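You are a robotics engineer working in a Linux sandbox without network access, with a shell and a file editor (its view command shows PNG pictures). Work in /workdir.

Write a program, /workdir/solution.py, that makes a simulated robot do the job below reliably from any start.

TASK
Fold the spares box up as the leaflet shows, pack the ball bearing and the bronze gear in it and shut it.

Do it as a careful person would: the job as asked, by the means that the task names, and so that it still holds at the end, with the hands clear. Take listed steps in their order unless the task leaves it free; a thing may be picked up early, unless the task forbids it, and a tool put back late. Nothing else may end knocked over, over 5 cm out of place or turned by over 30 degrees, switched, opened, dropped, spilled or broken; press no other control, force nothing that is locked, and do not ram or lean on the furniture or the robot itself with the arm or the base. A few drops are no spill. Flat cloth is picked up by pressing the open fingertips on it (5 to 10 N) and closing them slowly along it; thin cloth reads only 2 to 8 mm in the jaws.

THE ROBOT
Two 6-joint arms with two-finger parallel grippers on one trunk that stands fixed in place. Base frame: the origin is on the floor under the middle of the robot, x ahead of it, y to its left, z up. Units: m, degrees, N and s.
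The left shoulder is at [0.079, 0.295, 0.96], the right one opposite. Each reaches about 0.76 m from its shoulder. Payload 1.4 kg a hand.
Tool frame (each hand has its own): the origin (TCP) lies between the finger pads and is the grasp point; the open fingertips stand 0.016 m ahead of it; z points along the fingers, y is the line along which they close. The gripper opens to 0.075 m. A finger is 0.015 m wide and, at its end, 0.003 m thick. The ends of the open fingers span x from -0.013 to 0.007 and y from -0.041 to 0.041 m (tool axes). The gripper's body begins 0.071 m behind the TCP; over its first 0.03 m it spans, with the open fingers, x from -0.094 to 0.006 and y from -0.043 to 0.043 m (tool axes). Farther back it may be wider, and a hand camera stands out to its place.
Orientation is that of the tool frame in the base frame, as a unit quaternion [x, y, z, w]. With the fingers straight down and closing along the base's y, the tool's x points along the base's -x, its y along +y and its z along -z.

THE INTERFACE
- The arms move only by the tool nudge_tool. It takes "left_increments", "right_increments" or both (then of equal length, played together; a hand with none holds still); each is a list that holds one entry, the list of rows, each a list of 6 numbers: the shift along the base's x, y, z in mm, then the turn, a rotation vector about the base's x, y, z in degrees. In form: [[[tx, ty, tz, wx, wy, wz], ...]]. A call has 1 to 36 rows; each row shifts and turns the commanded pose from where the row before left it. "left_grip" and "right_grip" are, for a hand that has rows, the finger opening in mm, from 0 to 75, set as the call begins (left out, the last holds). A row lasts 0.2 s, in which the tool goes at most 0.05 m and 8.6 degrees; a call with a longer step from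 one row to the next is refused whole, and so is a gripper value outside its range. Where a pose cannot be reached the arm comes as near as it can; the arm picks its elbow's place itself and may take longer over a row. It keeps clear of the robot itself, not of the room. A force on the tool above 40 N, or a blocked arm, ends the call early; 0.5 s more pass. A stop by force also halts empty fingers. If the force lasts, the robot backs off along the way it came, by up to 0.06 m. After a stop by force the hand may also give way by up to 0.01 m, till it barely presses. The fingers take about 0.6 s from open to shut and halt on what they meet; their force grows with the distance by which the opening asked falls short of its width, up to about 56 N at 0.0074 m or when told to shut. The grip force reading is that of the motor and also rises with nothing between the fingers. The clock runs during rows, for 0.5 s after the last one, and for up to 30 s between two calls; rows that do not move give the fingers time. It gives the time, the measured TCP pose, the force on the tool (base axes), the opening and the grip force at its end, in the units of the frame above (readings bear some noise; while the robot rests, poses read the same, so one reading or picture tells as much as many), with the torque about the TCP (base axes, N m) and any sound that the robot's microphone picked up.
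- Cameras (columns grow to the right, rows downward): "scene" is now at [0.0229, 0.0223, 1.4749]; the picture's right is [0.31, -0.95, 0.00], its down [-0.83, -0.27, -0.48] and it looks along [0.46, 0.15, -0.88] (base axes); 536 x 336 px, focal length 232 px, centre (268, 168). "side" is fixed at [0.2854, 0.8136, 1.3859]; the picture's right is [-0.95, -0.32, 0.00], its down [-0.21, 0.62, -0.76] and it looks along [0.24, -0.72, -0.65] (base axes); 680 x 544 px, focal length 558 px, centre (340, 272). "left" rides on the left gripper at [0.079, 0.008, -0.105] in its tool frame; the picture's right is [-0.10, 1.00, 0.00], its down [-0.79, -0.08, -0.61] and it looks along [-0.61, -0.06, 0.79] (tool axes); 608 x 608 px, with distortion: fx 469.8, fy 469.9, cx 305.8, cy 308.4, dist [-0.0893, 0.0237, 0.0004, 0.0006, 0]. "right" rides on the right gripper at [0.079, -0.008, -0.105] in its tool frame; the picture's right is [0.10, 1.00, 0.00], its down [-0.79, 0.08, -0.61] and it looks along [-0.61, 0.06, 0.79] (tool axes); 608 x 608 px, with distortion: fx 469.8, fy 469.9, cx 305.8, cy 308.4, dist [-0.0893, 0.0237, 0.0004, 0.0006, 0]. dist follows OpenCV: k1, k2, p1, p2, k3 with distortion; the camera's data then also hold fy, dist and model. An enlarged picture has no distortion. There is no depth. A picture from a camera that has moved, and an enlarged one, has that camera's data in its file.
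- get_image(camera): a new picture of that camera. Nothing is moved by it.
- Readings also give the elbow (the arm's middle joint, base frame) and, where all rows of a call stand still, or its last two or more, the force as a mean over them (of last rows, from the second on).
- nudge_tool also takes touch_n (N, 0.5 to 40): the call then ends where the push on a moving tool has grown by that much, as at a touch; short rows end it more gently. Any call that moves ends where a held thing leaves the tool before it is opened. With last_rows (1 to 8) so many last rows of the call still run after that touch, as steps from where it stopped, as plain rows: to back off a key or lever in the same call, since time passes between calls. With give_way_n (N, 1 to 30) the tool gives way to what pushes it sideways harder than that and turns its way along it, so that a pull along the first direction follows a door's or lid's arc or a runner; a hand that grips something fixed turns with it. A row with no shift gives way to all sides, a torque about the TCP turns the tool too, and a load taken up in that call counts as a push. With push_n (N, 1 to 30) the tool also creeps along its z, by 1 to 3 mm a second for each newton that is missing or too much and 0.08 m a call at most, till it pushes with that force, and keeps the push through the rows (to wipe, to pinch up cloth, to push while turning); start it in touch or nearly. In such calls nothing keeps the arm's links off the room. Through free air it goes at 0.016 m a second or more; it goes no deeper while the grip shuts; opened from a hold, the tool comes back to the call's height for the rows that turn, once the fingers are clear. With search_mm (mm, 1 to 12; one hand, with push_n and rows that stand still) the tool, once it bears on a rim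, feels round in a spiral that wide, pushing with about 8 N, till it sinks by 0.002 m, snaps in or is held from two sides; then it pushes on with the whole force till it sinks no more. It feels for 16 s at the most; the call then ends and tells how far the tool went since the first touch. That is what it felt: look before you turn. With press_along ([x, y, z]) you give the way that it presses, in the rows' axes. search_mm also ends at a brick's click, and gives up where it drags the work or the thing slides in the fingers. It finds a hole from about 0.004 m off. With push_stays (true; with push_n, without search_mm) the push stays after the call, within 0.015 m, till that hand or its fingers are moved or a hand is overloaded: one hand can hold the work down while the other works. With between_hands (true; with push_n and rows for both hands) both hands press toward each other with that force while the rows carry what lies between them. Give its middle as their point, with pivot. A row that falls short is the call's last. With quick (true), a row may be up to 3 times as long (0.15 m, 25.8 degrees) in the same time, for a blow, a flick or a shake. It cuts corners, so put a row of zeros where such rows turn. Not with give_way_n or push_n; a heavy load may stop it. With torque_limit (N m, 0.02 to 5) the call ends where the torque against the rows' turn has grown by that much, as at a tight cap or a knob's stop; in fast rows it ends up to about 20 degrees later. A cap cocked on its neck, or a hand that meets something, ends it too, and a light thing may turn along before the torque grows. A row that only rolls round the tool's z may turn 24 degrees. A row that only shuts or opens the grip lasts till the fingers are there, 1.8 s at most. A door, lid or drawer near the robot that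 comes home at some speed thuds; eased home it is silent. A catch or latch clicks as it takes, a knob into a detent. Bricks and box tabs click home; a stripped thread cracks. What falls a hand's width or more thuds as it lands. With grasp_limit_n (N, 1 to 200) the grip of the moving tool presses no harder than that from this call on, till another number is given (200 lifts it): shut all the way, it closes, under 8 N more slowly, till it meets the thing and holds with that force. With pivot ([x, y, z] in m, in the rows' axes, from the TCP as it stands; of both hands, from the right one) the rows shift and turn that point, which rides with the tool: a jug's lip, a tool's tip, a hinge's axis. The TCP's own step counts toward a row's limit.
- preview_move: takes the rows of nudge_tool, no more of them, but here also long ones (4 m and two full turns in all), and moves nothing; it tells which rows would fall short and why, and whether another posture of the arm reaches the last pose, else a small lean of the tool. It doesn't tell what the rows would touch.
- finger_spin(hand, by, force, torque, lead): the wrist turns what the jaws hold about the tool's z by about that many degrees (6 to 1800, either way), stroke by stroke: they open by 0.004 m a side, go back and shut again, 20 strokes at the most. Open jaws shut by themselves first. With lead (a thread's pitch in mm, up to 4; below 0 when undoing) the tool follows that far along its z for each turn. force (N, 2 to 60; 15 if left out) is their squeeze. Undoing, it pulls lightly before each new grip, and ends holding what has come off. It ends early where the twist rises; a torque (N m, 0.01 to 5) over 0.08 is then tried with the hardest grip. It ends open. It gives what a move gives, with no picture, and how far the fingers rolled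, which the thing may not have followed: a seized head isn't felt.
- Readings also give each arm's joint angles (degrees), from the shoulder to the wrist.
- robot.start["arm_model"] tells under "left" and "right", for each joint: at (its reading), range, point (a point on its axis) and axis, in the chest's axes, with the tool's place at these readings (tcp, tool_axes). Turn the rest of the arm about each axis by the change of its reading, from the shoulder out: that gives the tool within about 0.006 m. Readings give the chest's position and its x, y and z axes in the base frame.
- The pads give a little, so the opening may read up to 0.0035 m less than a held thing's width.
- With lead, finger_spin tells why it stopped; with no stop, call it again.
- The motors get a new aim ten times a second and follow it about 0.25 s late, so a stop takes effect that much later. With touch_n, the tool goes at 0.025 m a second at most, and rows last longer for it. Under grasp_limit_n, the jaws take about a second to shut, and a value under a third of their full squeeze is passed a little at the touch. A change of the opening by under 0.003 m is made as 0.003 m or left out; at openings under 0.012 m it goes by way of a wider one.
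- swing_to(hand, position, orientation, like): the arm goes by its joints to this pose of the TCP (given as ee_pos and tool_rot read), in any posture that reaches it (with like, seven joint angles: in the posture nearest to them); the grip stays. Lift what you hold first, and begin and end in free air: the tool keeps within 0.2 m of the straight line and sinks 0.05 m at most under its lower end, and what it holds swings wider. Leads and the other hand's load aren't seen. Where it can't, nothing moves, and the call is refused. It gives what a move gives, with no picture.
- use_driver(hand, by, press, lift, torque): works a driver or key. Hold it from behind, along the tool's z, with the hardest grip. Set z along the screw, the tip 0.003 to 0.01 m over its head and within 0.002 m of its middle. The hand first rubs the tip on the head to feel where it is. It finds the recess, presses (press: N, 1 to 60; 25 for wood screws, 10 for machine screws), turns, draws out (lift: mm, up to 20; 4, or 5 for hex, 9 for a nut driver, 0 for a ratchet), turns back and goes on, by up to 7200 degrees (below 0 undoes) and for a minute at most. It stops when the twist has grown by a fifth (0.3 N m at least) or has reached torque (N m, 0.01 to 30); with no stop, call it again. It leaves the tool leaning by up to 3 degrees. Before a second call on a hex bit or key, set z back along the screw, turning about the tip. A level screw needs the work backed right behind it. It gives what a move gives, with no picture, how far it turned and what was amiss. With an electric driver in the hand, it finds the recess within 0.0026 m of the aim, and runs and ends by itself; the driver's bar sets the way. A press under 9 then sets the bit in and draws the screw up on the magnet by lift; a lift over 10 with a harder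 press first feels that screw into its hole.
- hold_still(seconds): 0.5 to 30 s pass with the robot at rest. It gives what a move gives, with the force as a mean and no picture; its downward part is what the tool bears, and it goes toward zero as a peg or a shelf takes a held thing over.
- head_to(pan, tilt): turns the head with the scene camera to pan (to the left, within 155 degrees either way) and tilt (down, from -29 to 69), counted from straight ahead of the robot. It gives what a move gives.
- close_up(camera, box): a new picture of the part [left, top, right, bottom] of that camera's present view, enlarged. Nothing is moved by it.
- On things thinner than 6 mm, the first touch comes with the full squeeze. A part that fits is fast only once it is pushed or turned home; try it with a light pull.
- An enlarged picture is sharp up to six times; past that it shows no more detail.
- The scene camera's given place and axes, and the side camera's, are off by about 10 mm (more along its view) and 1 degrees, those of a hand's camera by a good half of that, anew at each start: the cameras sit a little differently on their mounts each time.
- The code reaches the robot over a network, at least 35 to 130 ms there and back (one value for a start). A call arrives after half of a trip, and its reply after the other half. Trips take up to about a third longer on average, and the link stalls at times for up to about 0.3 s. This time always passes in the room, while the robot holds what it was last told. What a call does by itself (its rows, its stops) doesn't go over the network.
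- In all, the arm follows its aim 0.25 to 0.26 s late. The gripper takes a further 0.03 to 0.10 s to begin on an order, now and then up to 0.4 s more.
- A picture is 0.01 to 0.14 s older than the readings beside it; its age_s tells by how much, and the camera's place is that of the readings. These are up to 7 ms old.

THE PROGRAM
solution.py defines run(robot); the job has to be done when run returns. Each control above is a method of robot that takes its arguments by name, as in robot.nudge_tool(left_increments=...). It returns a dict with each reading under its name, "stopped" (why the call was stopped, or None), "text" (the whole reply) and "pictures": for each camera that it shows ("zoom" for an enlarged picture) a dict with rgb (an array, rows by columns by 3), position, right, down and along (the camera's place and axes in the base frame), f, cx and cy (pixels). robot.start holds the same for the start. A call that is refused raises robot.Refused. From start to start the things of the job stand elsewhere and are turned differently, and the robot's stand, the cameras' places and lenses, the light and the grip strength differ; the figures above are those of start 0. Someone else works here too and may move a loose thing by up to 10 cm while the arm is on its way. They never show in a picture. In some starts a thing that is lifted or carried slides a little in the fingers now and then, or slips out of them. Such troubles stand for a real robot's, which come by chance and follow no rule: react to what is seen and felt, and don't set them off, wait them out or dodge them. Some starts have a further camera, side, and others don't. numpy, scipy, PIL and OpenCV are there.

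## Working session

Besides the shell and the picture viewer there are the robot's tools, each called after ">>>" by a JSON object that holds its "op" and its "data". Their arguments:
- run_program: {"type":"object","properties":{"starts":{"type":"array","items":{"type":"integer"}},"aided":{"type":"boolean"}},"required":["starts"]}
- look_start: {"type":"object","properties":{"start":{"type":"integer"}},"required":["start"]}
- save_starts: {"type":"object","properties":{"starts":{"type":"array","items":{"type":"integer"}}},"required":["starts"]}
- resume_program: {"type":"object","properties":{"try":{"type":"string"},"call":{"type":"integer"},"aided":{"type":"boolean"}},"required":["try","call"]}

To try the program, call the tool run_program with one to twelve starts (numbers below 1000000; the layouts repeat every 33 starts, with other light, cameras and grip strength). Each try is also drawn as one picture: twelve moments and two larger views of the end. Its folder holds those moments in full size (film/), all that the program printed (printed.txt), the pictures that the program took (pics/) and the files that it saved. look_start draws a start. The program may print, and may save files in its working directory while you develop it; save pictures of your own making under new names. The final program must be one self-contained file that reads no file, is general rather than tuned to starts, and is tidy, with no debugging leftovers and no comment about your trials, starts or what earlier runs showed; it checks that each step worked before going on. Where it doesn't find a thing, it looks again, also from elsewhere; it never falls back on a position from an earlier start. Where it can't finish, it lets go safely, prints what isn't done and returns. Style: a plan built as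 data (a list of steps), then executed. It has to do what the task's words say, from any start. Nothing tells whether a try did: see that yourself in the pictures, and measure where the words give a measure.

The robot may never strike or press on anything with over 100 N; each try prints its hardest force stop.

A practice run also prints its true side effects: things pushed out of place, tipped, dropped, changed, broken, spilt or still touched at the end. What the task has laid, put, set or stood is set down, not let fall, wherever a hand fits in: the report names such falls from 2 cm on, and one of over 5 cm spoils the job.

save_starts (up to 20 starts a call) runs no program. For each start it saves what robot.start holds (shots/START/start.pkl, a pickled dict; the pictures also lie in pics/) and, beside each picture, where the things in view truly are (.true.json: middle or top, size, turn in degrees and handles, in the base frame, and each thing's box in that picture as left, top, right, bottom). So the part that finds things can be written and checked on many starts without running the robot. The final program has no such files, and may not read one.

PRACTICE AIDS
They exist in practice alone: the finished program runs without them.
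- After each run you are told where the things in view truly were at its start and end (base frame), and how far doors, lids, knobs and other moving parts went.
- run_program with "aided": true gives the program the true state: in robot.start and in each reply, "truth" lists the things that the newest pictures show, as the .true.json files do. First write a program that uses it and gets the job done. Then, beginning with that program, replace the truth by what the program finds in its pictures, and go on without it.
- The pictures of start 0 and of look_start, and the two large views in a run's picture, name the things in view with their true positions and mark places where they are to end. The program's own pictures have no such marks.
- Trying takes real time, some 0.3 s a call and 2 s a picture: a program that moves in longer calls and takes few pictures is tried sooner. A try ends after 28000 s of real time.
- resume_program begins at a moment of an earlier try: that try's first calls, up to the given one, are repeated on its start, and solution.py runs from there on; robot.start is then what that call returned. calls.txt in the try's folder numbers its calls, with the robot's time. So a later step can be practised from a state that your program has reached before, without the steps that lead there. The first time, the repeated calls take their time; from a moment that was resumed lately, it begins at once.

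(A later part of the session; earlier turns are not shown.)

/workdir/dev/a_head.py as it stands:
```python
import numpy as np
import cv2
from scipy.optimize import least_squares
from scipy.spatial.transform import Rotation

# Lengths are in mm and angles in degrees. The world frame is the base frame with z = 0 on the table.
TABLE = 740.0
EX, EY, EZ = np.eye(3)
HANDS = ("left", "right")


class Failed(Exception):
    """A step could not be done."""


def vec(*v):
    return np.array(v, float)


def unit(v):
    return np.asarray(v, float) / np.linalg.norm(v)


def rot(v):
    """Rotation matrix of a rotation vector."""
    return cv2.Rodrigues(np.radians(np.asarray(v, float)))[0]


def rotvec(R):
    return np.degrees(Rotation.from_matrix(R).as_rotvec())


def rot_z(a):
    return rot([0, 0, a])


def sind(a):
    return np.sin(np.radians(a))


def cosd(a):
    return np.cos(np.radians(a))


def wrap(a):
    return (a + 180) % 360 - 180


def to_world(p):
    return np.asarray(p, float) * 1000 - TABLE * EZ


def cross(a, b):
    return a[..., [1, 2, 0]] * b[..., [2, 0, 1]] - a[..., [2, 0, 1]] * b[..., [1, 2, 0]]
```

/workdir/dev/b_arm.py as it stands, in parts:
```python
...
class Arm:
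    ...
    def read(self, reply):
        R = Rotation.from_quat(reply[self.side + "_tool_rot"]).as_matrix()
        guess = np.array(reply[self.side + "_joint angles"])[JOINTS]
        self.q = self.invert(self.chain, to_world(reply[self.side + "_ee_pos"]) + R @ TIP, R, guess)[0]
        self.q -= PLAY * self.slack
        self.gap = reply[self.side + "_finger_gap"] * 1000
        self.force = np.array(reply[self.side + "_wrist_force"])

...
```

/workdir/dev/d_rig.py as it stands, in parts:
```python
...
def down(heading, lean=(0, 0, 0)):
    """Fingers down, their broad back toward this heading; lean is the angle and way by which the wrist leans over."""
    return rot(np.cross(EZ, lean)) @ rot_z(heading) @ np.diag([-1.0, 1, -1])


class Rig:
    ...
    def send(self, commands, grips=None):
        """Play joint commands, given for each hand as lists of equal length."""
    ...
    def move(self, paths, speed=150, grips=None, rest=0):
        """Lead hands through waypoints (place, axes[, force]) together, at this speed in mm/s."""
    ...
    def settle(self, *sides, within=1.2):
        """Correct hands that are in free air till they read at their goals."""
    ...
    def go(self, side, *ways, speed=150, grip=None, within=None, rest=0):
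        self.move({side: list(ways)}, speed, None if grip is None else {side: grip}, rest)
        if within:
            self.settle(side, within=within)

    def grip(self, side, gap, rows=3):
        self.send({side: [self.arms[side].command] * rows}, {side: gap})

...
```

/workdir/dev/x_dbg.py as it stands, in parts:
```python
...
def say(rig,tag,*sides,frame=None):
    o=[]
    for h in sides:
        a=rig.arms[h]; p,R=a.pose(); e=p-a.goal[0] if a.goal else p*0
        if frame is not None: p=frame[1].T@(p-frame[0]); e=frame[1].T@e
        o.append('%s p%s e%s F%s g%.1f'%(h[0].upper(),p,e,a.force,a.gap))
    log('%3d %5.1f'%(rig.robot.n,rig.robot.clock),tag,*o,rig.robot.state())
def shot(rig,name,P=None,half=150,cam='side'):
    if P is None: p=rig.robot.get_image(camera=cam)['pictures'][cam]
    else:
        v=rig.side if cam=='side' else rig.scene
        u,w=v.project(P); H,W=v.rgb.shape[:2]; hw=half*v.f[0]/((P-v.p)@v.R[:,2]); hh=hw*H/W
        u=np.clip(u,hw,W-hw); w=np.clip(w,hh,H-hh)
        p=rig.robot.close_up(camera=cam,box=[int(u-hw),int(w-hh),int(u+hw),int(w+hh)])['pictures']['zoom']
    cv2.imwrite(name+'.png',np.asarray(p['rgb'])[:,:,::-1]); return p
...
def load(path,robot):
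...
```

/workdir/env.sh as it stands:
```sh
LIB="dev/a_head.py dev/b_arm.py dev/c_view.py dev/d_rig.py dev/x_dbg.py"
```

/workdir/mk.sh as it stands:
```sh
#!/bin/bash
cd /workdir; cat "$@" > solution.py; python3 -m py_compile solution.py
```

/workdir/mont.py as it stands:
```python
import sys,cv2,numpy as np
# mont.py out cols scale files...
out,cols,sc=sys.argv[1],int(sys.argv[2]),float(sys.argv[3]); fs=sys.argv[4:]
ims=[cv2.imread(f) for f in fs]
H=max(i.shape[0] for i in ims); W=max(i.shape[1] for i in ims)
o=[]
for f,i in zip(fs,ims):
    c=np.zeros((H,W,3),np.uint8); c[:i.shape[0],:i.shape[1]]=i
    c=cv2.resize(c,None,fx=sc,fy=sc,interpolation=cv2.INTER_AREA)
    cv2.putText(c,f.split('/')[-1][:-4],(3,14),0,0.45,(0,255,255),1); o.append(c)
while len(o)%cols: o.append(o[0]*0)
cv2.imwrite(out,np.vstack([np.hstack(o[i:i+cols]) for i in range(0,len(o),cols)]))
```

```bash
cd /workdir; cat dev/c_view.py dev/d_rig.py dev/x_dbg.py dev/e4.py
```

```text
# ---------------------------------------------------------------- pictures

class View:
    """A picture with its camera: place p and axes R (right, down, along) in the world."""

    def __init__(self, picture):
        self.rgb = np.asarray(picture["rgb"])
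        self.p = to_world(picture["position"])
        self.R = Rotation.from_matrix(np.c_[picture["right"], picture["down"], picture["along"]]).as_matrix()
        self.f = vec(picture["f"], picture.get("fy") or picture["f"])
        self.centre = vec(picture["cx"], picture["cy"])
        self.dist = np.array(picture["dist"] if picture.get("dist") is not None else [0] * 5, float)
        self.smooth = cv2.GaussianBlur(self.rgb.astype(np.float32), (0, 0), 0.7)

    def pixels(self, X):
        """Pixels of points in the camera's frame."""
        depth = np.maximum(X[..., 2], 1)
        x, y = X[..., 0] / depth, X[..., 1] / depth
        k1, k2, p1, p2, _ = self.dist
        r = np.minimum(x * x + y * y, 1.5)
        g = 1 + k1 * r + k2 * r * r
        x, y = x * g + 2 * p1 * x * y + p2 * (r + 2 * x * x), y * g + p1 * (r + 2 * y * y) + 2 * p2 * x * y
        return np.stack([x, y], -1) * self.f + self.centre

    def project(self, P):
        return self.pixels((P - self.p) @ self.R)

    def sample(self, uv, image=None):
        """Colours at these pixels; NaN outside the picture."""
        uv = np.clip(uv - 0.5, -50, 5000).astype(np.float32)
        return cv2.remap(self.smooth if image is None else image, uv[..., 0], uv[..., 1], cv2.INTER_LINEAR,
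                         borderMode=cv2.BORDER_CONSTANT, borderValue=(np.nan,) * 4)


def blueness(rgb):
    return (rgb[..., 2] - rgb[..., 0]) / (rgb.sum(-1) + 30)


# Outline of the flat blank's right half in the box's frame: x to the right side, y toward the lid.
CARD = 3.0
OUTLINE = [[(0, -170.2), (24, -170.2)], [(27, -173.2), (57, -173.2)], [(61, -170.2), (70.6, -170.2), (73.5, -122.5)],
           [(79.9, -90), (79.9, -130.8), (109.5, -130.8), (119.3, -111), (119.3, -74)], [(121.3, -73), (121.3, 73)],
           [(119.3, 74), (119.3, 104.9), (109.3, 124.9), (79.9, 124.9)],
           [(72, 127.6), (81.1, 130.1), (90.1, 137.8), (99.2, 150.4), (108.4, 168), (108.4, 242.7), (72, 256.2)],
           [(66, 264.5), (55.1, 299), (0, 299)]]


def outline_points(step=3.0):
    """Points on the top face's outline, and the direction of the outline at each."""
    points, ways = [], []
    for line in OUTLINE:
        for a, b in zip(np.array(line[:-1]), np.array(line[1:])):
            length, way = np.linalg.norm(b - a), unit(b - a)
            for t in np.linspace(2, length - 2, max(2, int(length / step))):
                x, y = a + t * way
                points += [(x, y, CARD), (-x, y, CARD)]
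                ways += [(way[0], way[1], 0), (way[0], -way[1], 0)]
    return np.array(points), np.array(ways)


def find_edges(view, X, ways, reach):
    """Card-to-table edges near the outline points X (camera frame): pixels, normals, which were found."""
    uv = view.pixels(X)
    along = view.pixels(X + ways) - uv
    normal = np.c_[-along[:, 1], along[:, 0]] / (np.linalg.norm(along, axis=1)[:, None] + 1e-9)
    steps = np.arange(-reach - 6, reach + 6.1, 0.5)
    rgb = view.sample(uv[:, None] + steps[None, :, None] * normal[:, None])
    blue, tint = rgb[..., 2] - rgb[..., 0], blueness(rgb)
    plausible = (tint[:, 6:-18] > 0.08) & (np.minimum(tint[:, 18:-6], tint[:, 24:]) < -0.04)
    drop = np.where(plausible, np.nan_to_num(blue[:, 10:-14] - blue[:, 14:-10]), 0)
    best = np.argmax(drop * (1 - 0.3 * np.abs(steps[12:-12]) / reach), 1)
    rows = np.arange(len(best))
    found = (drop[rows, best] > 10) & (X[:, 2] > 30) & (best > 0) & (best < drop.shape[1] - 1)
    shift = steps[12:-12][best]
    if reach <= 4:
        level = np.nan_to_num(blue - 0.5 * blue[rows, best + 5][:, None])
        away = np.where((level[:, :-1] > 0) & (level[:, 1:] <= 0), np.abs(steps[:-1] - shift[:, None]), 99)
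        k = away.argmin(1)
        found &= away[rows, k] < 3
        shift = steps[k] + 0.5 * level[rows, k] / (level[rows, k] - level[rows, k + 1] + 1e-9)
    return uv + shift[:, None] * normal, normal, found


def locate_camera(view, points, ways, about, reaches=(40, 30, 20, 12, 8, 4, 3, 3)):
    """Move the view's camera till the outline (world frame) lies on the edges. Gives the fit's covariance or None."""
    for reach in reaches:
        target, normal, found = find_edges(view, (points - view.p) @ view.R, ways @ view.R, reach)
        if found.sum() < 40:
            return None
        target, normal = target[found], normal[found]
        sigma = max(reach / 5, 0.5)
        for _ in range(4):
            X = (points[found] - view.p) @ view.R
            uv = view.pixels(X)
            miss = ((target - uv) * normal).sum(1)
            slope = np.stack([((view.pixels(X + 0.01 * e) - uv) * normal).sum(1) * 100 for e in np.eye(3)], 1)
            J = -np.c_[slope, np.radians(cross(X - about, slope))]
            weight = 1 / (sigma ** 2 + miss ** 2)
            H = J.T @ (J * weight[:, None]) + np.diag([1 / 10 ** 2] * 3 + [1 / 3 ** 2] * 3) * (10 if reach > 10 else 1)
            step = np.linalg.solve(H, J.T @ (weight * miss))
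            pivot = view.p + view.R @ (about + step[:3])
            view.R = view.R @ rot(step[3:])
            view.p = pivot - view.R @ about
    close = np.abs(miss) < 1.2
    return np.linalg.inv(H) if close.sum() >= 60 and close.mean() > 0.7 else None


def find_fingertips(views, expected):
    """The two fingertips' ends in pictures of one hand camera: what stays dark while the background changes."""
    bright = np.max([v.smooth.max(2) for v in views], 0)
    tips = []
    for u, v in expected.astype(int):
        patch = cv2.resize(bright[v - 50:v + 70, u - 55:u + 55], None, fx=4, fy=4, interpolation=cv2.INTER_LINEAR)
        finger, ground = np.percentile(patch[-120:], 12), np.percentile(patch[:80], 30)
        count, labels, stats, _ = cv2.connectedComponentsWithStats((patch < (finger + ground) / 2).astype(np.uint8))
        if count < 2:
            return None
        blob = labels == 1 + np.argmax(stats[1:, cv2.CC_STAT_AREA])
        top = np.flatnonzero(blob.sum(1) >= 6)[0]
        columns = np.flatnonzero(blob[min(top + 16, len(blob) - 1)])
        if top == 0 or not 25 < len(columns) < 70:
            return None
        tips.append((u - 55 + (columns.mean() + 0.5) / 4, v - 50 + top / 4))
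    return np.array(tips)


# ---------------------------------------------------------------- motion

NO_FORCE = np.zeros(3)
EASE = vec(0.35, 0.1, 0.02, 0)         # what is left of a move's last step after each of its closing rows


def hand_axes(fingers, x):
    """Tool axes with the fingers along one direction and the camera's side toward another."""
    z = unit(fingers)
    x = unit(x - z * (z @ x))
    return np.c_[x, np.cross(z, x), z]


def down(heading, lean=(0, 0, 0)):
    """Fingers down, their broad back toward this heading; lean is the angle and way by which the wrist leans over."""
    return rot(np.cross(EZ, lean)) @ rot_z(heading) @ np.diag([-1.0, 1, -1])


class Rig:
    """Moves the hands along true poses, and takes pictures."""

    def __init__(self, robot):
        self.robot = robot
        self.arms = {side: Arm(robot.start, side) for side in HANDS}
        self.scene = View(robot.start["pictures"]["scene"])
        self.heard = []

    def send(self, commands, grips=None):
        """Play joint commands, given for each hand as lists of equal length."""
        rows = {side: [] for side in commands}
        for step in zip(*commands.values()):
            starts = [self.arms[side].command for side in commands]
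            whole = np.array([self.arms[side].row_to(q) for side, q in zip(commands, step)])
            parts = int(max(np.linalg.norm(whole[:, :3], axis=1).max() / 45, np.linalg.norm(whole[:, 3:], axis=1).max() / 8)) + 1
            for side, q0, q1 in zip(commands, starts, step):
                self.arms[side].command = q0
                rows[side] += [self.arms[side].row_to(q0 + (q1 - q0) * (i + 1) / parts).tolist() for i in range(parts)]
        for first in range(0, len(rows[side]), 36):
            call = {side + "_increments": [part[first:first + 36]] for side, part in rows.items()}
            call.update({side + "_grip": float(gap) for side, gap in (grips or {}).items()})
            reply = self.robot.nudge_tool(**call)
            self.note(reply)
            if reply["stopped"]:
                for side in commands:
                    arm = self.arms[side]
                    arm.command, arm.wanted, arm.offset, arm.goal = arm.q.copy(), arm.q.copy(), np.zeros(6), None
                raise Failed("a move was stopped: " + str(reply["stopped"]))

    def note(self, reply):
        for arm in self.arms.values():
            arm.read(reply)
        self.reply = reply

    def move(self, paths, speed=150, grips=None, rest=0):
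        """Lead hands through waypoints (place, axes[, force]) together, at this speed in mm/s."""
        commands = {side: [] for side in paths}
        now = {side: self.arms[side].goal or (*self.arms[side].pose(), NO_FORCE) for side in paths}
        steps = {side: [] for side in paths}
        legs = list(zip(*paths.values()))
        for ways in legs:
            last = ways is legs[-1]
            ways = {side: (*way, NO_FORCE)[:3] for side, way in zip(paths, ways)}
            turns = {side: rotvec(ways[side][1] @ now[side][1].T) for side in paths}
            count = 1 + int(max(max(np.linalg.norm(ways[side][0] - now[side][0]) / (0.2 * speed),
                                    np.linalg.norm(turns[side]) / 7,
                                    np.linalg.norm(ways[side][2] - now[side][2]) / 4) for side in paths))
            for side in paths:
                (p0, R0, f0), (p1, _, f1) = now[side], ways[side]
                for t in np.r_[np.arange(1, count), count - (EASE if last else EASE[-1:])] / count:
                    guess = steps[side][-1][0] if steps[side] else self.arms[side].wanted
                    q, margin = self.arms[side].solve(p0 + t * (p1 - p0), rot(t * turns[side]) @ R0, guess)
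                    if margin < 2:
                        raise Failed(f"the {side} hand cannot reach {np.round(p1)} {np.round(q)}")
                    steps[side].append((q, f0 + t * (f1 - f0)))
            now = ways
        for side in paths:
            arm = self.arms[side]
            commands[side] = [arm.aim(q, force) for q, force in steps[side]]
            commands[side] += commands[side][-1:] * rest
            arm.goal = now[side]
        self.send(commands, grips)

    def settle(self, *sides, within=1.2):
        """Correct hands that are in free air till they read at their goals."""
        for side in sides:
            self.arms[side].learn_sag()
        for _ in range(6):
            commands = {}
            for side in sides:
                arm = self.arms[side]
                if np.linalg.norm(arm.pose()[0] - arm.goal[0]) > within:
                    q0, q1 = arm.command, arm.correct(arm.solve(*arm.goal[:2])[0])
                    commands[side] = [q0 + (q1 - q0) * t for t in (0.75, 0.93, 1)]
            if not commands:
                break
            self.send(commands)
        for side in sides:
            arm = self.arms[side]
            arm.wanted, arm.offset = arm.q.copy(), arm.command - arm.q

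    def go(self, side, *ways, speed=150, grip=None, within=None, rest=0):
        self.move({side: list(ways)}, speed, None if grip is None else {side: grip}, rest)
        if within:
            self.settle(side, within=within)

    def grip(self, side, gap, rows=3):
        self.send({side: [self.arms[side].command] * rows}, {side: gap})

    def hand_view(self, side):
        """A picture of a hand's camera, placed where the camera truly is."""
        arm = self.arms[side]
        view = View(self.robot.get_image(camera=side)["pictures"][side])
        view.q = arm.joints_of(view)
        view.p, view.R = arm.camera_pose(view.q)
        return view

    def sight(self, side, view, points, ways):
        """Learn the arm's errors from a picture of a known outline."""
        arm = self.arms[side]
        spread = locate_camera(view, points, ways, arm.camera[1].T @ -arm.camera[0])
        if spread is None:
            return False
        spread = 4 * spread + np.diag([0.7 ** 2] * 3 + [0.2 ** 2] * 3)
        arm.sightings.append((view.q, view.p, view.R, np.linalg.cholesky(np.linalg.inv(spread)).T))
        return True

    def sight_fingertips(self, side, views):
        arm = self.arms[side]
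        corners = np.array([[6, way * (arm.gap / 2 + 1.4), 0] for way in (-1, 1)])
        offset, turn = arm.mount()
        pixels = find_fingertips(views, views[0].pixels((corners - offset) @ turn))
        if pixels is not None:
            arm.tips_seen = views[0], corners, pixels
        return pixels is not None


import pickle, copy, os
np.set_printoptions(precision=1, suppress=True, linewidth=200)
LOG=open('log.txt','w')
def log(*a): print(*a,file=LOG,flush=True)
LOC={'spares box':(0,0),'spares box lid':(0,193.2),'spares box inner wall':(0,-150.8),'spares box front wall':(0,-99.1),'spares box back wall':(0,99.2),'spares box lid flap':(0,282.5),'spares box left side':(-99.2,0),'spares box right side':(99.2,0),'spares box wall top':(0,-125.1),'spares box left back ear':(-99,98.7),'spares box right back ear':(99,98.7),'spares box left front ear':(-99,-101.7),'spares box right front ear':(99,-101.7),'spares box left lid wing':(-89,196.2),'spares box right lid wing':(89,196.2)}
def truth_flat(truth):
    T={t['name']:t for t in truth}
    A=np.array([complex(*LOC[k]) for k in LOC if k in T]); B=np.array([complex(*T[k]['centre'][:2]) for k in LOC if k in T])*1000
    yaw=np.angle(((B-B.mean())*np.conj(A-A.mean())).sum()); c=B.mean()-A.mean()*np.exp(1j*yaw)
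    return vec(c.real,c.imag,0),np.degrees(yaw)
SHORT={'right side':'RS','left side':'LS','right back ear':'RBE','left back ear':'LBE','right front ear':'RFE','left front ear':'LFE','front wall':'FW','wall top':'TOP','inner wall':'IW','back wall':'BW','lid':'LID','lid flap':'FLAP','right lid wing':'RW','left lid wing':'LW'}
class Spy:
    """wraps robot: counts calls, keeps truth"""
    def __init__(s,robot,n=0): s.r=robot; s.start=robot.start; s.n=n; s.T={}; s.take(robot.start)
    def take(s,r):
        s.fresh=set()
        for t in r.get('truth') or []: s.T[t['name']]=t; s.fresh.add(t['name'])
        if 'clock' in r: s.clock=r['clock']
        for l in r['text'].split('\n'):
            if any(w in l.lower() for w in('sound','heard','click','thud','microph')): log('   ##',l)
    def __getattr__(s,name):
        def f(**kw):
            r=getattr(s.r,name)(**kw); s.n+=1; s.take(r)
            if r.get('stopped'): log('   ## STOPPED',r['stopped'])
            return r
        return f
    def state(s):
        o=[]
        b=s.T.get('spares box')
        if b: o.append('box %s %s%s%s'%(to_world(b['centre']).round().astype(int).tolist(),b['yaw'],' tilt %s'%b['tilt'] if b['tilt'] else '','' if 'spares box' in s.fresh else '?'))
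        for k,v in SHORT.items():
            t=s.T.get('spares box '+k)
            if t and abs(t['now'])>0.5: o.append('%s %.0f%s'%(v,t['now'],'' if 'spares box '+k in s.fresh else '?'))
        return ' '.join(o)
def say(rig,tag,*sides,frame=None):
    o=[]
    for h in sides:
        a=rig.arms[h]; p,R=a.pose(); e=p-a.goal[0] if a.goal else p*0
        if frame is not None: p=frame[1].T@(p-frame[0]); e=frame[1].T@e
        o.append('%s p%s e%s F%s g%.1f'%(h[0].upper(),p,e,a.force,a.gap))
    log('%3d %5.1f'%(rig.robot.n,rig.robot.clock),tag,*o,rig.robot.state())
def shot(rig,name,P=None,half=150,cam='side'):
    if P is None: p=rig.robot.get_image(camera=cam)['pictures'][cam]
    else:
        v=rig.side if cam=='side' else rig.scene
        u,w=v.project(P); H,W=v.rgb.shape[:2]; hw=half*v.f[0]/((P-v.p)@v.R[:,2]); hh=hw*H/W
        u=np.clip(u,hw,W-hw); w=np.clip(w,hh,H-hh)
        p=rig.robot.close_up(camera=cam,box=[int(u-hw),int(w-hh),int(u+hw),int(w+hh)])['pictures']['zoom']
    cv2.imwrite(name+'.png',np.asarray(p['rgb'])[:,:,::-1]); return p
def save(obj,rig,name):
    r=rig.robot; rig.robot=None
    def strip(o): return o
    import io
    class P(pickle.Pickler):
        def reducer_override(s,o):
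            if type(o).__name__ in CLASSES and not isinstance(o,type): return (list,(),None,iter(['@',type(o).__name__,o.__dict__]))
            return NotImplemented
    with open(name+'.pkl','wb') as f: P(f).dump((obj,r.n,r.T))
    rig.robot=r; log('== saved',name,'at call',r.n)
CLASSES=('Arm','View','Rig','Box','Job')
def load(path,robot):
    obj,n,T=pickle.load(open(path,'rb')); memo={}
    def fix(o):
        if isinstance(o,list) and len(o)==3 and isinstance(o[0],str) and o[0]=='@':
            if id(o) not in memo:
                c=globals()[o[1]]; x=c.__new__(c); memo[id(o)]=x; x.__dict__.update(fix(o[2]))
            return memo[id(o)]
        if isinstance(o,dict): return {k:fix(v) for k,v in o.items()}
        if isinstance(o,list): return [fix(v) for v in o]
        if isinstance(o,tuple): return tuple(fix(v) for v in o)
        return o
    spy=Spy(robot,n); spy.T={**T,**spy.T}
    return fix(obj),spy
def run(robot):
    robot=Spy(robot); rig=Rig(robot); rig.side=View(robot.start['pictures']['side'])
    c,yaw=truth_flat(robot.start['truth']); Rb=rot_z(yaw); P,W=outline_points(); P=c+P@Rb.T; W=W@Rb.T
    rig.c,rig.yaw=c,yaw
    home={'left':vec(300,380,170),'right':vec(280,-340,170)}
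    rig.move({h:[(home[h],down(0))] for h in HANDS}); rig.settle(*HANDS,within=3)
    for h in HANDS:
        a=rig.arms[h]; views=[]; s=-1 if h=='left' else 1
        for dx,dy,z,hd,lean in [(0,0,110,20,(-10,-10,0)),(-20,40,70,60,(-10,-15,0)),(10,-70,80,-10,(-15,0,0)),(-60,0,60,90,(0,-15,0)),(30,0,60,90,(-20,-20,0)),(-40,-30,60,-30,(0,0,0)),(-40,0,50,30,(0,-10,0))]:
            n0=robot.n
            rig.go(h,(vec(c[0]+dx,c[1]+dy*s,z),down(hd*s,vec(lean[0],lean[1]*s,0)))); e0=a.pose()[0]-a.goal[0]
            rig.settle(h); e1=a.pose()[0]-a.goal[0]
            v=rig.hand_view(h); p0=v.p+v.R@(a.mount()[1].T@-a.mount()[0]); views.append(v); ok=rig.sight(h,v,P,W)
            log(h,robot.n-n0-1,e0,e1,ok,'surprise',v.p+v.R@(a.mount()[1].T@-a.mount()[0])-p0)
            if len(views)==3: log('tips',rig.sight_fingertips(h,views))
            a.calibrate(); a.goal=None
        log(np.array2string(a.error,precision=2)); log(a.sag*10)
        rig.go(h,(home[h],down(0)),within=3)
    save(rig,rig,'cal')
```

```bash
cd /workdir; ls -la dev runs/012_start6 runs/012_start6/film; for f in e5 e6 e7; do echo == $f; cat dev/$f.py | cut -c1-200; done; ls runs/002_start0 runs/002_start0/pics | head -30; tail -3 runs/012_start6/calls.txt
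```

```text
dev:
total 88
drwxr-xr-x 2 agent agent 4096 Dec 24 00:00 .
drwxr-xr-x 8 agent agent 4096 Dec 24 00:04 ..
-rw-r--r-- 1 agent agent 1024 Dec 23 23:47 a_head.py
-rw-r--r-- 1 agent agent 8309 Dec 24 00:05 b_arm.py
-rw-r--r-- 1 agent agent 4110 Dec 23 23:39 base.py
-rw-r--r-- 1 agent agent 6466 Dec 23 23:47 c_view.py
-rw-r--r-- 1 agent agent 6503 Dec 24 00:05 d_rig.py
-rw-r--r-- 1 agent agent  769 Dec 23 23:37 e1.py
-rw-r--r-- 1 agent agent  500 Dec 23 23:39 e2.py
-rw-r--r-- 1 agent agent  821 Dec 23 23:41 e3.py
-rw-r--r-- 1 agent agent 1297 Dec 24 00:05 e4.py
-rw-r--r-- 1 agent agent  687 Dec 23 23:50 e5.py
-rw-r--r-- 1 agent agent  809 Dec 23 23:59 e6.py
-rw-r--r-- 1 agent agent 1276 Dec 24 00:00 e7.py
-rw-r--r-- 1 agent agent 3487 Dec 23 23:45 vis0.py
-rw-r--r-- 1 agent agent 4366 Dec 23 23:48 x_dbg.py

runs/012_start6:
total 20444
drwxr-xr-x  4 agent agent     4096 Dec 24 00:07 .
drwxr-xr-x 15 agent agent     4096 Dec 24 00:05 ..
-rw-r--r--  1 agent agent 19360659 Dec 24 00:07 cal.pkl
-rw-r--r--  1 agent agent     1149 Jan  1  1970 calls.txt
drwxr-xr-x  2 agent agent     4096 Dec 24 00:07 film
-rw-r--r--  1 agent agent  1515614 Jan  1  1970 film.png
-rw-r--r--  1 agent agent     1424 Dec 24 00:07 log.txt
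drwxr-xr-x  2 agent agent     4096 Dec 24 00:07 pics
-rw-r--r--  1 agent agent        0 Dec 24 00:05 printed.txt
-rw-r--r--  1 agent agent    27965 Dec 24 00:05 solution.py

runs/012_start6/film:
total 2980
drwxr-xr-x 2 agent agent   4096 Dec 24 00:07 .
drwxr-xr-x 4 agent agent   4096 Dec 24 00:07 ..
-rw-r--r-- 1 agent agent 281921 Jan  1  1970 00_0s.png
-rw-r--r-- 1 agent agent 249478 Jan  1  1970 01_7s.png
-rw-r--r-- 1 agent agent 246958 Jan  1  1970 02_19s.png
-rw-r--r-- 1 agent agent 250250 Jan  1  1970 03_26s.png
-rw-r--r-- 1 agent agent 250691 Jan  1  1970 04_34s.png
-rw-r--r-- 1 agent agent 243693 Jan  1  1970 05_42s.png
-rw-r--r-- 1 agent agent 239810 Jan  1  1970 06_53s.png
-rw-r--r-- 1 agent agent 238453 Jan  1  1970 07_61s.png
-rw-r--r-- 1 agent agent 239917 Jan  1  1970 08_69s.png
-rw-r--r-- 1 agent agent 239312 Jan  1  1970 09_74s.png
-rw-r--r-- 1 agent agent 244036 Jan  1  1970 10_91s.png
-rw-r--r-- 1 agent agent 292509 Jan  1  1970 11_92s.png
== e5
def run(robot):
    robot=Spy(robot); rig=Rig(robot)
    rig.move({'left':[(vec(400,200,110),down(0))],'right':[(vec(400,-100,110),down(0,vec(-10,-10,0)))]})
    D=[]
    def rec(): D.append([np.r_[a.command,a.q,robot.clock] for a in rig.arms.values()])
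    rec()
    for i in range(3): rig.send({h:[a.command] for h,a in rig.arms.items()}); rec()
    for st,n in((0.25,18),(-0.25,30),(0.6,12),(-0.6,12),(3,2),(-3,2),(1.5,4)):
        for i in range(n):
            rig.send({h:[a.command+st*vec(.4,1,1,.7,1,1)] for h,a in rig.arms.items()}); rec()
        for i in range(2): rig.send({h:[a.command]*2 for h,a in rig.arms.items()}); rec()
    pickle.dump(np.array(D),open('d.pkl','wb'))
== e6
def run(robot):
    robot=Spy(robot); rig=Rig(robot)
    c=vec(448,44,0)
    home={'left':vec(300,380,170),'right':vec(280,-340,170)}
    rig.move({h:[(home[h],down(0))] for h in HANDS}); rig.settle(*HANDS,within=3)
    np.set_printoptions(precision=2,floatmode='fixed',sign=' ')
    h='right'; a=rig.arms[h]; s=1
    send=rig.send
    def spy(cmds,g=None):
        q0=a.q.copy(); send(cmds,g); log('  mv',a.q-q0,'err',a.q-a.wanted,'off',a.command-a.q,(a.pose()[0]-a.goal[0]).round(1))
    rig.send=spy
    for dx,dy,z,hd,lean in [(0,0,110,20,(-10,-10,0)),(-20,40,70,60,(-10,-15,0)),(10,-70,80,-10,(-15,0,0)),(-60,0,60,90,(0,-15,0))]:
        rig.go(h,(vec(c[0]+dx,c[1]+dy*s,z),down(hd*s,vec(lean[0],lean[1]*s,0)))); log(a.q)
        send({h:[a.command]*3}); log('  later',a.q-a.wanted)
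        rig.settle(h)
== e7
def run(robot):
    robot=Spy(robot); rig=Rig(robot); rng=np.random.default_rng(0); D=[]
    def sample(h):
        a=rig.arms[h]; s=-1 if h=='left' else 1
        while True:
            p=vec(rng.uniform(300,500),-s*rng.uniform(90,160) ,rng.uniform(50,110)); R=down(s*rng.uniform(0,90),vec(rng.uniform(-15,10),-s*rng.uniform(0,20),0))
            if h=='right': p[1]=-150-rng.uniform(0,50)
            if mode==h: p[1]=rng.uniform(-50,50)-s*20; p[0]=rng.uniform(330,480)
            elif mode: p[1]=-s*rng.uniform(230,280); p[0]=rng.uniform(300,420)
            q,m=a.solve(p,R)
            if m>10: return p,R
    for mode in('left','right'):
      for i in range(12):
        try: rig.move({h:[sample(h)] for h in HANDS})
        except Failed as e: log(e); continue
        for k in range(3):
            q0={h:a.q.copy() for h,a in rig.arms.items()}
            try: rig.move({h:[(a.goal[0]+rng.normal(0,7,3),rot(rng.normal(0,1.5,3))@a.goal[1])] for h,a in rig.arms.items()},speed=30)
            except Failed as e: log(e); continue
            D.append({h:(q0[h],a.q.copy(),a.command.copy(),a.wanted.copy()) for h,a in rig.arms.items()})
      rig.move({'left':[(vec(330,300,120),down(0))],'right':[(vec(330,-250,120),down(0))]})
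    pickle.dump(D,open('d.pkl','wb'))
runs/002_start0:
calls.txt
film
film.png
pics
printed.txt
solution.py
z0.png
z1.png
z2.png
z3.png
z4.png

runs/002_start0/pics:
000_left.json
000_left.png
000_right.json
000_right.png
000_scene.json
000_scene.png
000_side.json
000_side.png
001_zoom.json
001_zoom.png
002_zoom.json
002_zoom.png
003_zoom.json
003_zoom.png
004_zoom.json
004_zoom.png
54 86.3 s get_image
55 90.7 s nudge_tool
56 91.9 s nudge_tool
```

View /workdir/start0/pics/000_side.png

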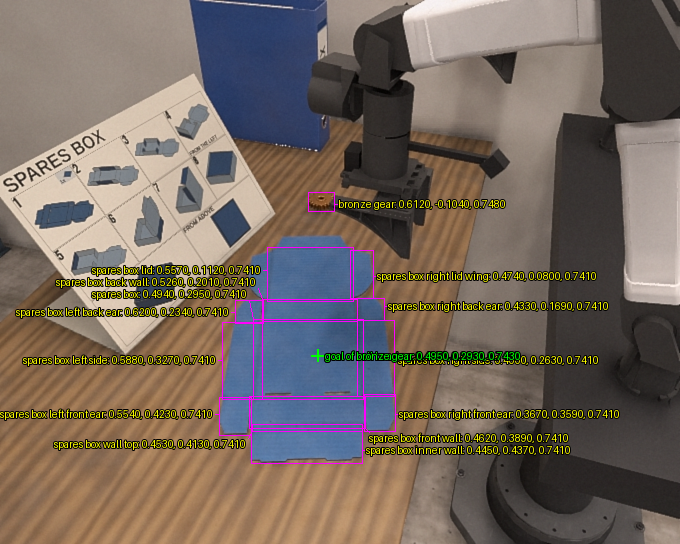

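```bash
cd /workdir; python3 mont.py /tmp/m.png 2 1 runs/002_start0/z0.png runs/002_start0/z1.png runs/002_start0/z2.png runs/002_start0/z3.png; cat runs/012_start6/log.txt
```

```text
left 4 [ 1.6 -0.1 -0.4] [-0.6 -0.1 -1. ] True surprise [ -1.7  -0.9 -16.2]
left 2 [-1.2  1.4 -1.9] [-0.2  0.2 -0.9] True surprise [ 0.2  1.4 -0.9]
left 2 [-1.5 -0.1 -1.9] [0.2 0.1 0. ] True surprise [1.  0.7 0. ]
tips True
left 1 [ 0.5 -0.2 -0.6] [ 0.5 -0.2 -0.6] True surprise [0.5 1.  0.7]
left 4 [-1.   1.2 -2.3] [-0.2  0.4 -0.2] True surprise [ 2.  -0.6  0.6]
left 1 [-0.6  0.6 -0.7] [-0.6  0.6 -0.7] True surprise [ 0.1 -0.8  0.4]
left 1 [ 0.5 -0.9  0.2] [ 0.5 -0.9  0.2] True surprise [0.2 1.4 0.2]
[-0.22 -0.09  0.15 -0.73 -2.93  2.94  0.    0.06  0.2   0.23  1.16  0.48  1.76  4.83 -2.07  0.11 -1.53  0.52  1.08 -0.28  8.99 -0.19  0.59  0.09]
[-0.2 -2.7 -1.7 -0.9 -1.2 -0.3]
right 5 [ 0.9 -0.2 -1.9] [0.2 0.2 1. ] True surprise [ 5.  16.4 -0.1]
right 4 [ 2.5  1.4 11.2] [-0.2 -0.8 -0.4] True surprise [-2.7  5.2  3.4]
right 4 [-1.5 -1.  -2. ] [ 0.6 -0.1  0.1] True surprise [1.1 1.  0.4]
tips True
right 3 [ 2.   0.4 -1.7] [-0.4  0.2 -0.1] True surprise [ 0.6 -3.8  2.7]
right 5 [-0.6 -0.7 -0.8] [-0.4  0.6 -0.2] True surprise [-0.1 -2.   2.3]
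right 1 [ 0.5 -0.1 -0.5] [ 0.5 -0.1 -0.5] True surprise [-0.4  1.6 -0.7]
right 1 [-0.4 -0.3 -0.1] [-0.4 -0.3 -0.1] True surprise [-1.6 -1.6  0.6]
[  0.26   0.24  -0.62  -3.44   1.14  -0.17  -0.     0.04  -0.03   0.62   0.85   0.48 -15.34  -3.73  -2.95   0.08  -1.25   0.59  -9.36  -1.29   0.8   -0.9    0.08  -0.48]
[ 0.2 -2.3 -2.4 -0.2 -0.2 -0.1]
== saved cal at call 56
```

View /tmp/m.png

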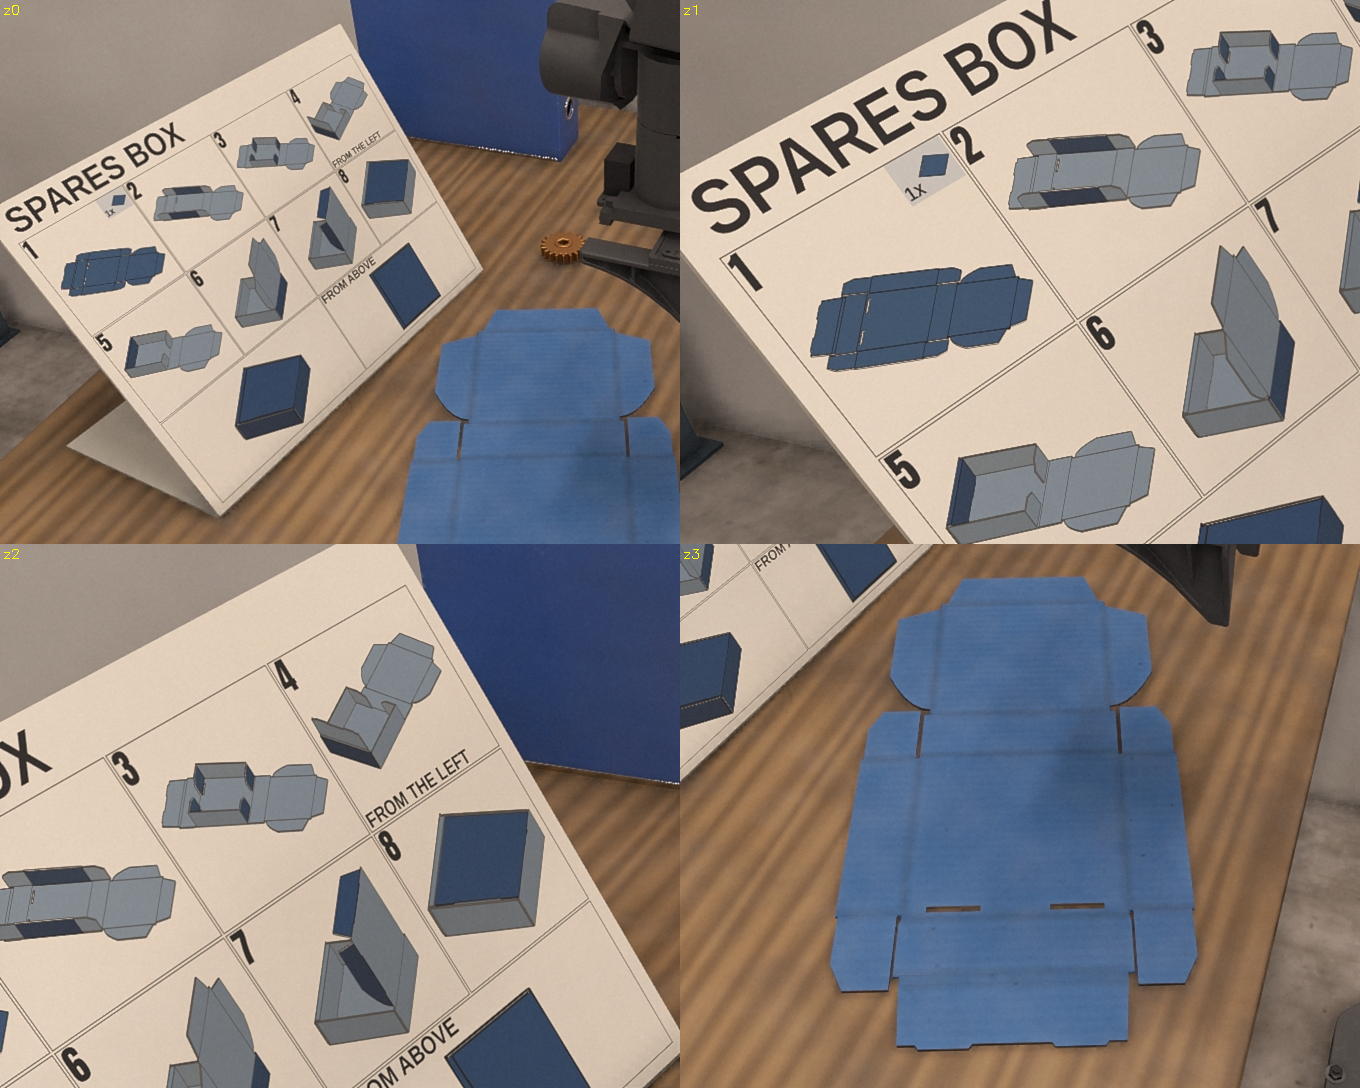

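```bash
cd /workdir; cat > dev/f1.py <<'E'
def run(robot):
    rig,robot=load('/workdir/runs/012_start6/cal.pkl',robot); rig.robot=robot
    c,yaw=rig.c,rig.yaw; Rb=rot_z(yaw); B=lambda *p: c+Rb@vec(*p); D=lambda *p: Rb@vec(*p); fr=(c,Rb)
    k=[0]
    def look(tag,*h):
        shot(rig,'s%02d'%k[0],B(-40,0,20),170); k[0]+=1; say(rig,tag,*h,frame=fr)
    RL=down(yaw-30,D(0,20,0)); RR=down(yaw+90,D(-25,-10,0))
    rig.move({'left':[(B(0,150,30),RL)],'right':[(B(-135,-30,30),RR)]},grips={'left':0,'right':0}); rig.settle(*HANDS)
    rig.go('left',(B(0,150,4),RL),(B(0,150,4),RL,-10*EZ),speed=50); look('hold','left')
    rig.go('right',(B(-130,-30,2),RR),(B(-130,-30,1),RR,-2*EZ),speed=50); look('down','right')
    rig.go('right',(B(-124,-30,1),RR,D(4,0,-1)),speed=20); look('push','right')
    for a in (10,20,40,60,80,100,120):
        r=47 if a<50 else 40
        rig.go('right',(B(-76.4-r*cosd(a)-(0 if a<50 else 3),-30,1+r*sind(a)),RR,D(4*cosd(a),0,-4*sind(a))*(a<50)),speed=30); look('arc %d'%a,'right')
    rig.go('right',(B(-130,-30,45),RR),speed=50); look('off','right')
    robot.hold_still(seconds=10); look('later','right')
E
. env.sh; ./mk.sh $LIB dev/f1.py
```

```text
(no output)
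```

>>> {"op": "resume_program", "data": {"try": "012_start6", "call": 56, "aided": true}}

```text
start 6: the program ran to its end; ended at 130 s after 27 calls; force stops 0; side effects: spares box lid is still touched; picture: runs/013_start6/film.png
truly, at the start (base frame, m): spares box middle [0.448, 0.044, 0.741], turned -16.0 degrees; ball bearing middle [0.58, -0.178, 0.749], turned -97.0 degrees; spares box inside top [0.449, 0.046, 0.743], turned -16.0 degrees; bronze gear middle [0.361, -0.182, 0.748], turned 30.0 degrees; spares box left side middle [0.353, 0.072, 0.741], turned to 0.0 degrees (shut 90.0, open 0.0); spares box left back ear middle [0.382, 0.167, 0.741], turned to 0.0 degrees (shut 90.0, open 0.0); spares box inner wall middle [0.406, -0.101, 0.741], turned to 0.0 degrees (shut 90.0, open 0.0); spares box left front ear middle [0.325, -0.026, 0.741], turned to -0.0 degrees (shut 90.0, open 0.0); spares box wall top middle [0.413, -0.076, 0.741], turned to -0.0 degrees (shut 90.0, open 0.0); spares box front wall middle [0.42, -0.051, 0.741], turned to -0.0 degrees (shut 90.0, open 0.0); spares box back wall middle [0.477, 0.139, 0.741], turned to -0.0 degrees (shut 90.0, open 0.0); spares box left lid wing middle [0.419, 0.257, 0.741], turned to 0.0 degrees (shut 90.0, open 0.0); spares box right front ear middle [0.515, -0.082, 0.741], turned to -0.0 degrees (shut 90.0, open 0.0); spares box lid middle [0.503, 0.229, 0.741], turned to 0.0 degrees (shut 90.0, open 0.0); spares box right side middle [0.544, 0.016, 0.741], turned to 0.0 degrees (shut 90.0, open 0.0); spares box right back ear middle [0.571, 0.111, 0.741], turned to 0.0 degrees (shut 90.0, open 0.0)
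truly, at the end (base frame, m): spares box middle [0.45, 0.044, 0.742], turned -16.0 degrees; ball bearing middle [0.58, -0.178, 0.749], turned -97.0 degrees; spares box inside top [0.451, 0.045, 0.743], turned -16.0 degrees; bronze gear middle [0.361, -0.182, 0.748], turned 30.0 degrees; spares box lid middle [0.503, 0.23, 0.741], turned to 0.1 degrees (shut 90.0, open 0.0); spares box back wall middle [0.477, 0.139, 0.741], turned to -0.1 degrees (shut 90.0, open 0.0); spares box left side middle [0.355, 0.071, 0.741], turned to 0.0 degrees (shut 90.0, open 0.0); spares box left lid wing middle [0.418, 0.257, 0.741], turned to 0.1 degrees (shut 90.0, open 0.0); spares box left front ear middle [0.327, -0.027, 0.742], turned to 0.0 degrees (shut 90.0, open 0.0); spares box right lid wing middle [0.59, 0.208, 0.742], turned to 0.2 degrees (shut 90.0, open 0.0); spares box left back ear middle [0.382, 0.166, 0.742], turned to 0.0 degrees (shut 90.0, open 0.0); spares box right back ear middle [0.572, 0.111, 0.742], turned to 0.0 degrees (shut 90.0, open 0.0); spares box lid flap middle [0.528, 0.315, 0.741], turned to 0.0 degrees (shut 90.0, open 0.0); spares box front wall middle [0.423, -0.052, 0.742], turned to 0.0 degrees (shut 90.0, open 0.0); spares box wall top middle [0.416, -0.077, 0.742], turned to -0.0 degrees (shut 90.0, open 0.0); spares box right side middle [0.545, 0.016, 0.742], turned to 0.0 degrees (shut 90.0, open 0.0)
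truly, parts that move: spares box left side turns from 90 (shut) to 0 (open) degrees: 0 at the start, 0 to 0 on the way, 0 at the end; spares box left back ear turns from 90 (shut) to 0 (open) degrees: 0 at the start, 0 to 0 on the way, 0 at the end; spares box inner wall turns from 90 (shut) to 0 (open) degrees: 0 at the start, 0 to 0 on the way, 0 at the end; spares box left front ear turns from 90 (shut) to 0 (open) degrees: -0 at the start, -0 to -0 on the way, 0 at the end; spares box wall top turns from 90 (shut) to 0 (open) degrees: -0 at the start, -0 to -0 on the way, -0 at the end; spares box front wall turns from 90 (shut) to 0 (open) degrees: -0 at the start, -0 to -0 on the way, 0 at the end; spares box back wall turns from 90 (shut) to 0 (open) degrees: -0 at the start, -0.1 to -0 on the way, -0.1 at the end; spares box left lid wing turns from 90 (shut) to 0 (open) degrees: 0 at the start, 0 to 0.1 on the way, 0.1 at the end
```

```bash
cd /workdir; ./L; d=runs/013_start6; python3 mont.py /tmp/m.png 3 0.6 $d/s01.png $d/s02.png $d/s03.png $d/s04.png $d/s05.png $d/s07.png
```

```text
/workdir/runs/013_start6
 61 100.9 hold L p[ -4.5 149.7   2.9] e[-4.5 -0.3 -1.1] F[-0.5  0.6 14.2] g0.0 box [448, 44, 1] -16.0
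 63 102.9 down R p[-130.5  -34.4    1.2] e[-0.5 -4.4  0.2] F[-0.8  0.8  6.5] g0.0 box [448, 44, 2] -16.0
 65 104.5 push R p[-121.1  -31.     1.8] e[ 2.9 -1.   0.8] F[-4.7 -0.8  1.4] g0.0 box [450, 44, 2] -16.0
 67 106.2 arc 10 R p[-108.   -29.8   12.4] e[14.6  0.2  3.2] F[ 0.2 -0.1 -0.3] g0.0 box [450, 44, 2] -16.0
 69 107.8 arc 20 R p[-107.8  -30.4   18.1] e[12.8 -0.4  1. ] F[-0.3  0.  -0.5] g0.0 box [450, 44, 2] -16.0
 71 109.6 arc 40 R p[-102.2  -33.6   27.6] e[10.2 -3.6 -3.6] F[ 0.2 -0.2 -1.5] g0.0 box [450, 44, 2] -16.0
 73 111.4 arc 60 R p[-99.6 -30.1  33.4] e[-0.2 -0.1 -2.2] F[ 0.  -0.7 -1.1] g0.0 box [450, 44, 2] -16.0
 75 113.2 arc 80 R p[-87.  -31.2  36.6] e[-0.7 -1.2 -3.8] F[-0.5 -0.4 -0.6] g0.0 box [450, 44, 2] -16.0
 77 115.1 arc 100 R p[-72.7 -28.8  40.3] e[-0.2  1.2 -0.1] F[-2.  -2.6  1. ] g0.0 box [450, 44, 2] -16.0
 79 116.9 arc 120 R p[-59.7 -30.   36.1] e[-0.3  0.   0.5] F[-1.  -2.6 -0.2] g0.0 box [450, 44, 2] -16.0
 81 119.7 off R p[-130.   -30.    44.4] e[-0.  -0.  -0.6] F[ 1.7  3.2 -0.1] g0.0 box [450, 44, 2] -16.0
 83 130.3 later R p[-130.   -30.    44.4] e[-0.  -0.  -0.6] F[ 1.7  3.2 -0.1] g0.0 box [450, 44, 2] -16.0
```

View /tmp/m.png

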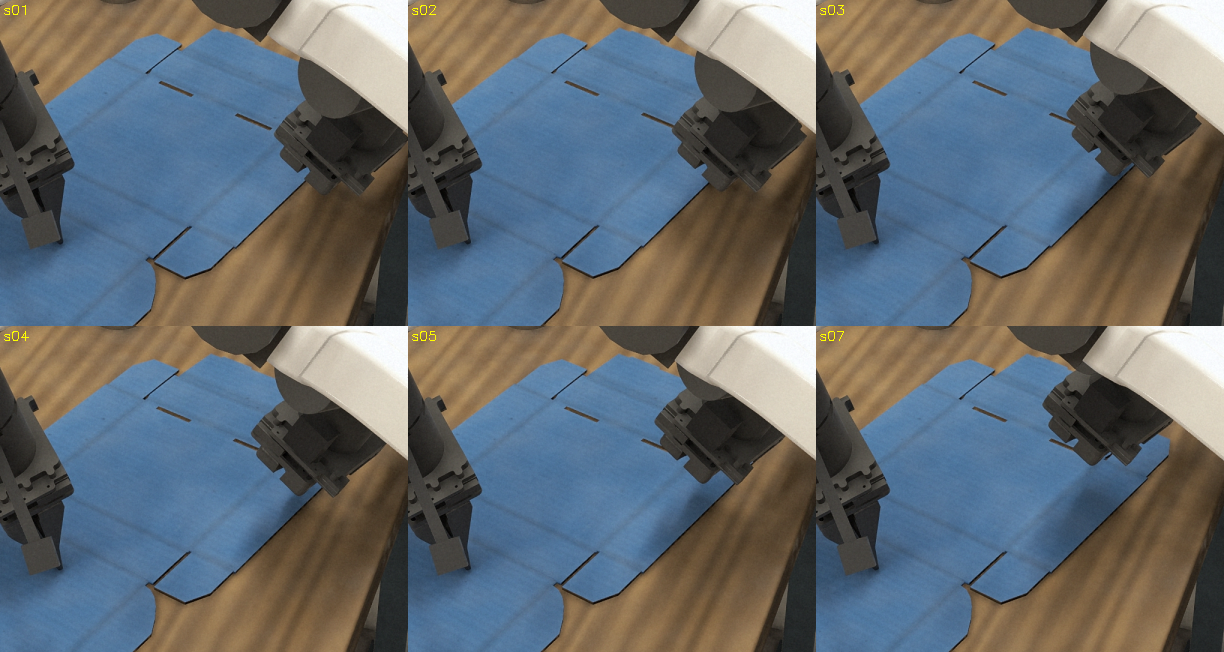

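```bash
cd /workdir; python3 - <<'E'
import re
s=open('dev/d_rig.py').read()
s=s.replace("def send(self, commands, grips=None):","def send(self, commands, grips=None, **options):")
s=s.replace("reply = self.robot.nudge_tool(**call)","reply = self.robot.nudge_tool(**call, **options)")
s=s.replace("def move(self, paths, speed=150, grips=None, rest=0):","def move(self, paths, speed=150, grips=None, rest=0, **options):")
s=s.replace("        self.send(commands, grips)\n","        self.send(commands, grips, **options)\n")
s=s.replace("within=None, rest=0):","within=None, rest=0, **options):").replace("{side: grip}, rest)","{side: grip}, rest, **options)")
s=s.replace("def grip(self, side, gap, rows=3):","def grip(self, side, gap, rows=3, **options):").replace("* rows}, {side: gap})","* rows}, {side: gap}, **options)")
open('dev/d_rig.py','w').write(s)
E
cat > dev/f2.py <<'E'
def run(robot):
    rig,robot=load('/workdir/runs/012_start6/cal.pkl',robot); rig.robot=robot
    c,yaw=rig.c,rig.yaw; Rb=rot_z(yaw); B=lambda *p: c+Rb@vec(*p); D=lambda *p: Rb@vec(*p); fr=(c,Rb)
    k=[0]
    def look(tag,*h):
        shot(rig,'s%02d'%k[0],B(-70,0,20),120); 
        cv2.imwrite('h%02d.png'%k[0],np.asarray(robot.get_image(camera='right')['pictures']['right']['rgb'])[:,:,::-1]); k[0]+=1; say(rig,tag,*h,frame=fr)
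    RL=down(yaw-30,D(0,20,0))
    def pose(roll,gap,ax=-52,f=10,z=3):
        R=down(yaw+90,D(roll,0,0)); y=R[:,1]*np.sign(R[:,1]@D(1,0,0))
        return B(ax,-30,z)-y*gap/2,R,-f*EZ
    rig.move({'left':[(B(0,180,30),RL)],'right':[pose(-3,75,f=0,z=25)]},grips={'left':0,'right':75}); rig.settle(*HANDS)
    rig.go('right',pose(-3,75,f=0),pose(-3,75),speed=50); look('down','right')
    rig.go('right',pose(-3,68),grip=0,grasp_limit_n=4,rest=5); look('squeeze','right')
    for r in (3,8,14):
        rig.go('right',pose(r,rig.arms['right'].gap),speed=30,rest=2); look('roll %d'%r,'right')
    rig.grip('right',60); look('open','right')
    robot.hold_still(seconds=10); look('later','right')
E
. env.sh; ./mk.sh $LIB dev/f2.py
```

```text
(no output)
```

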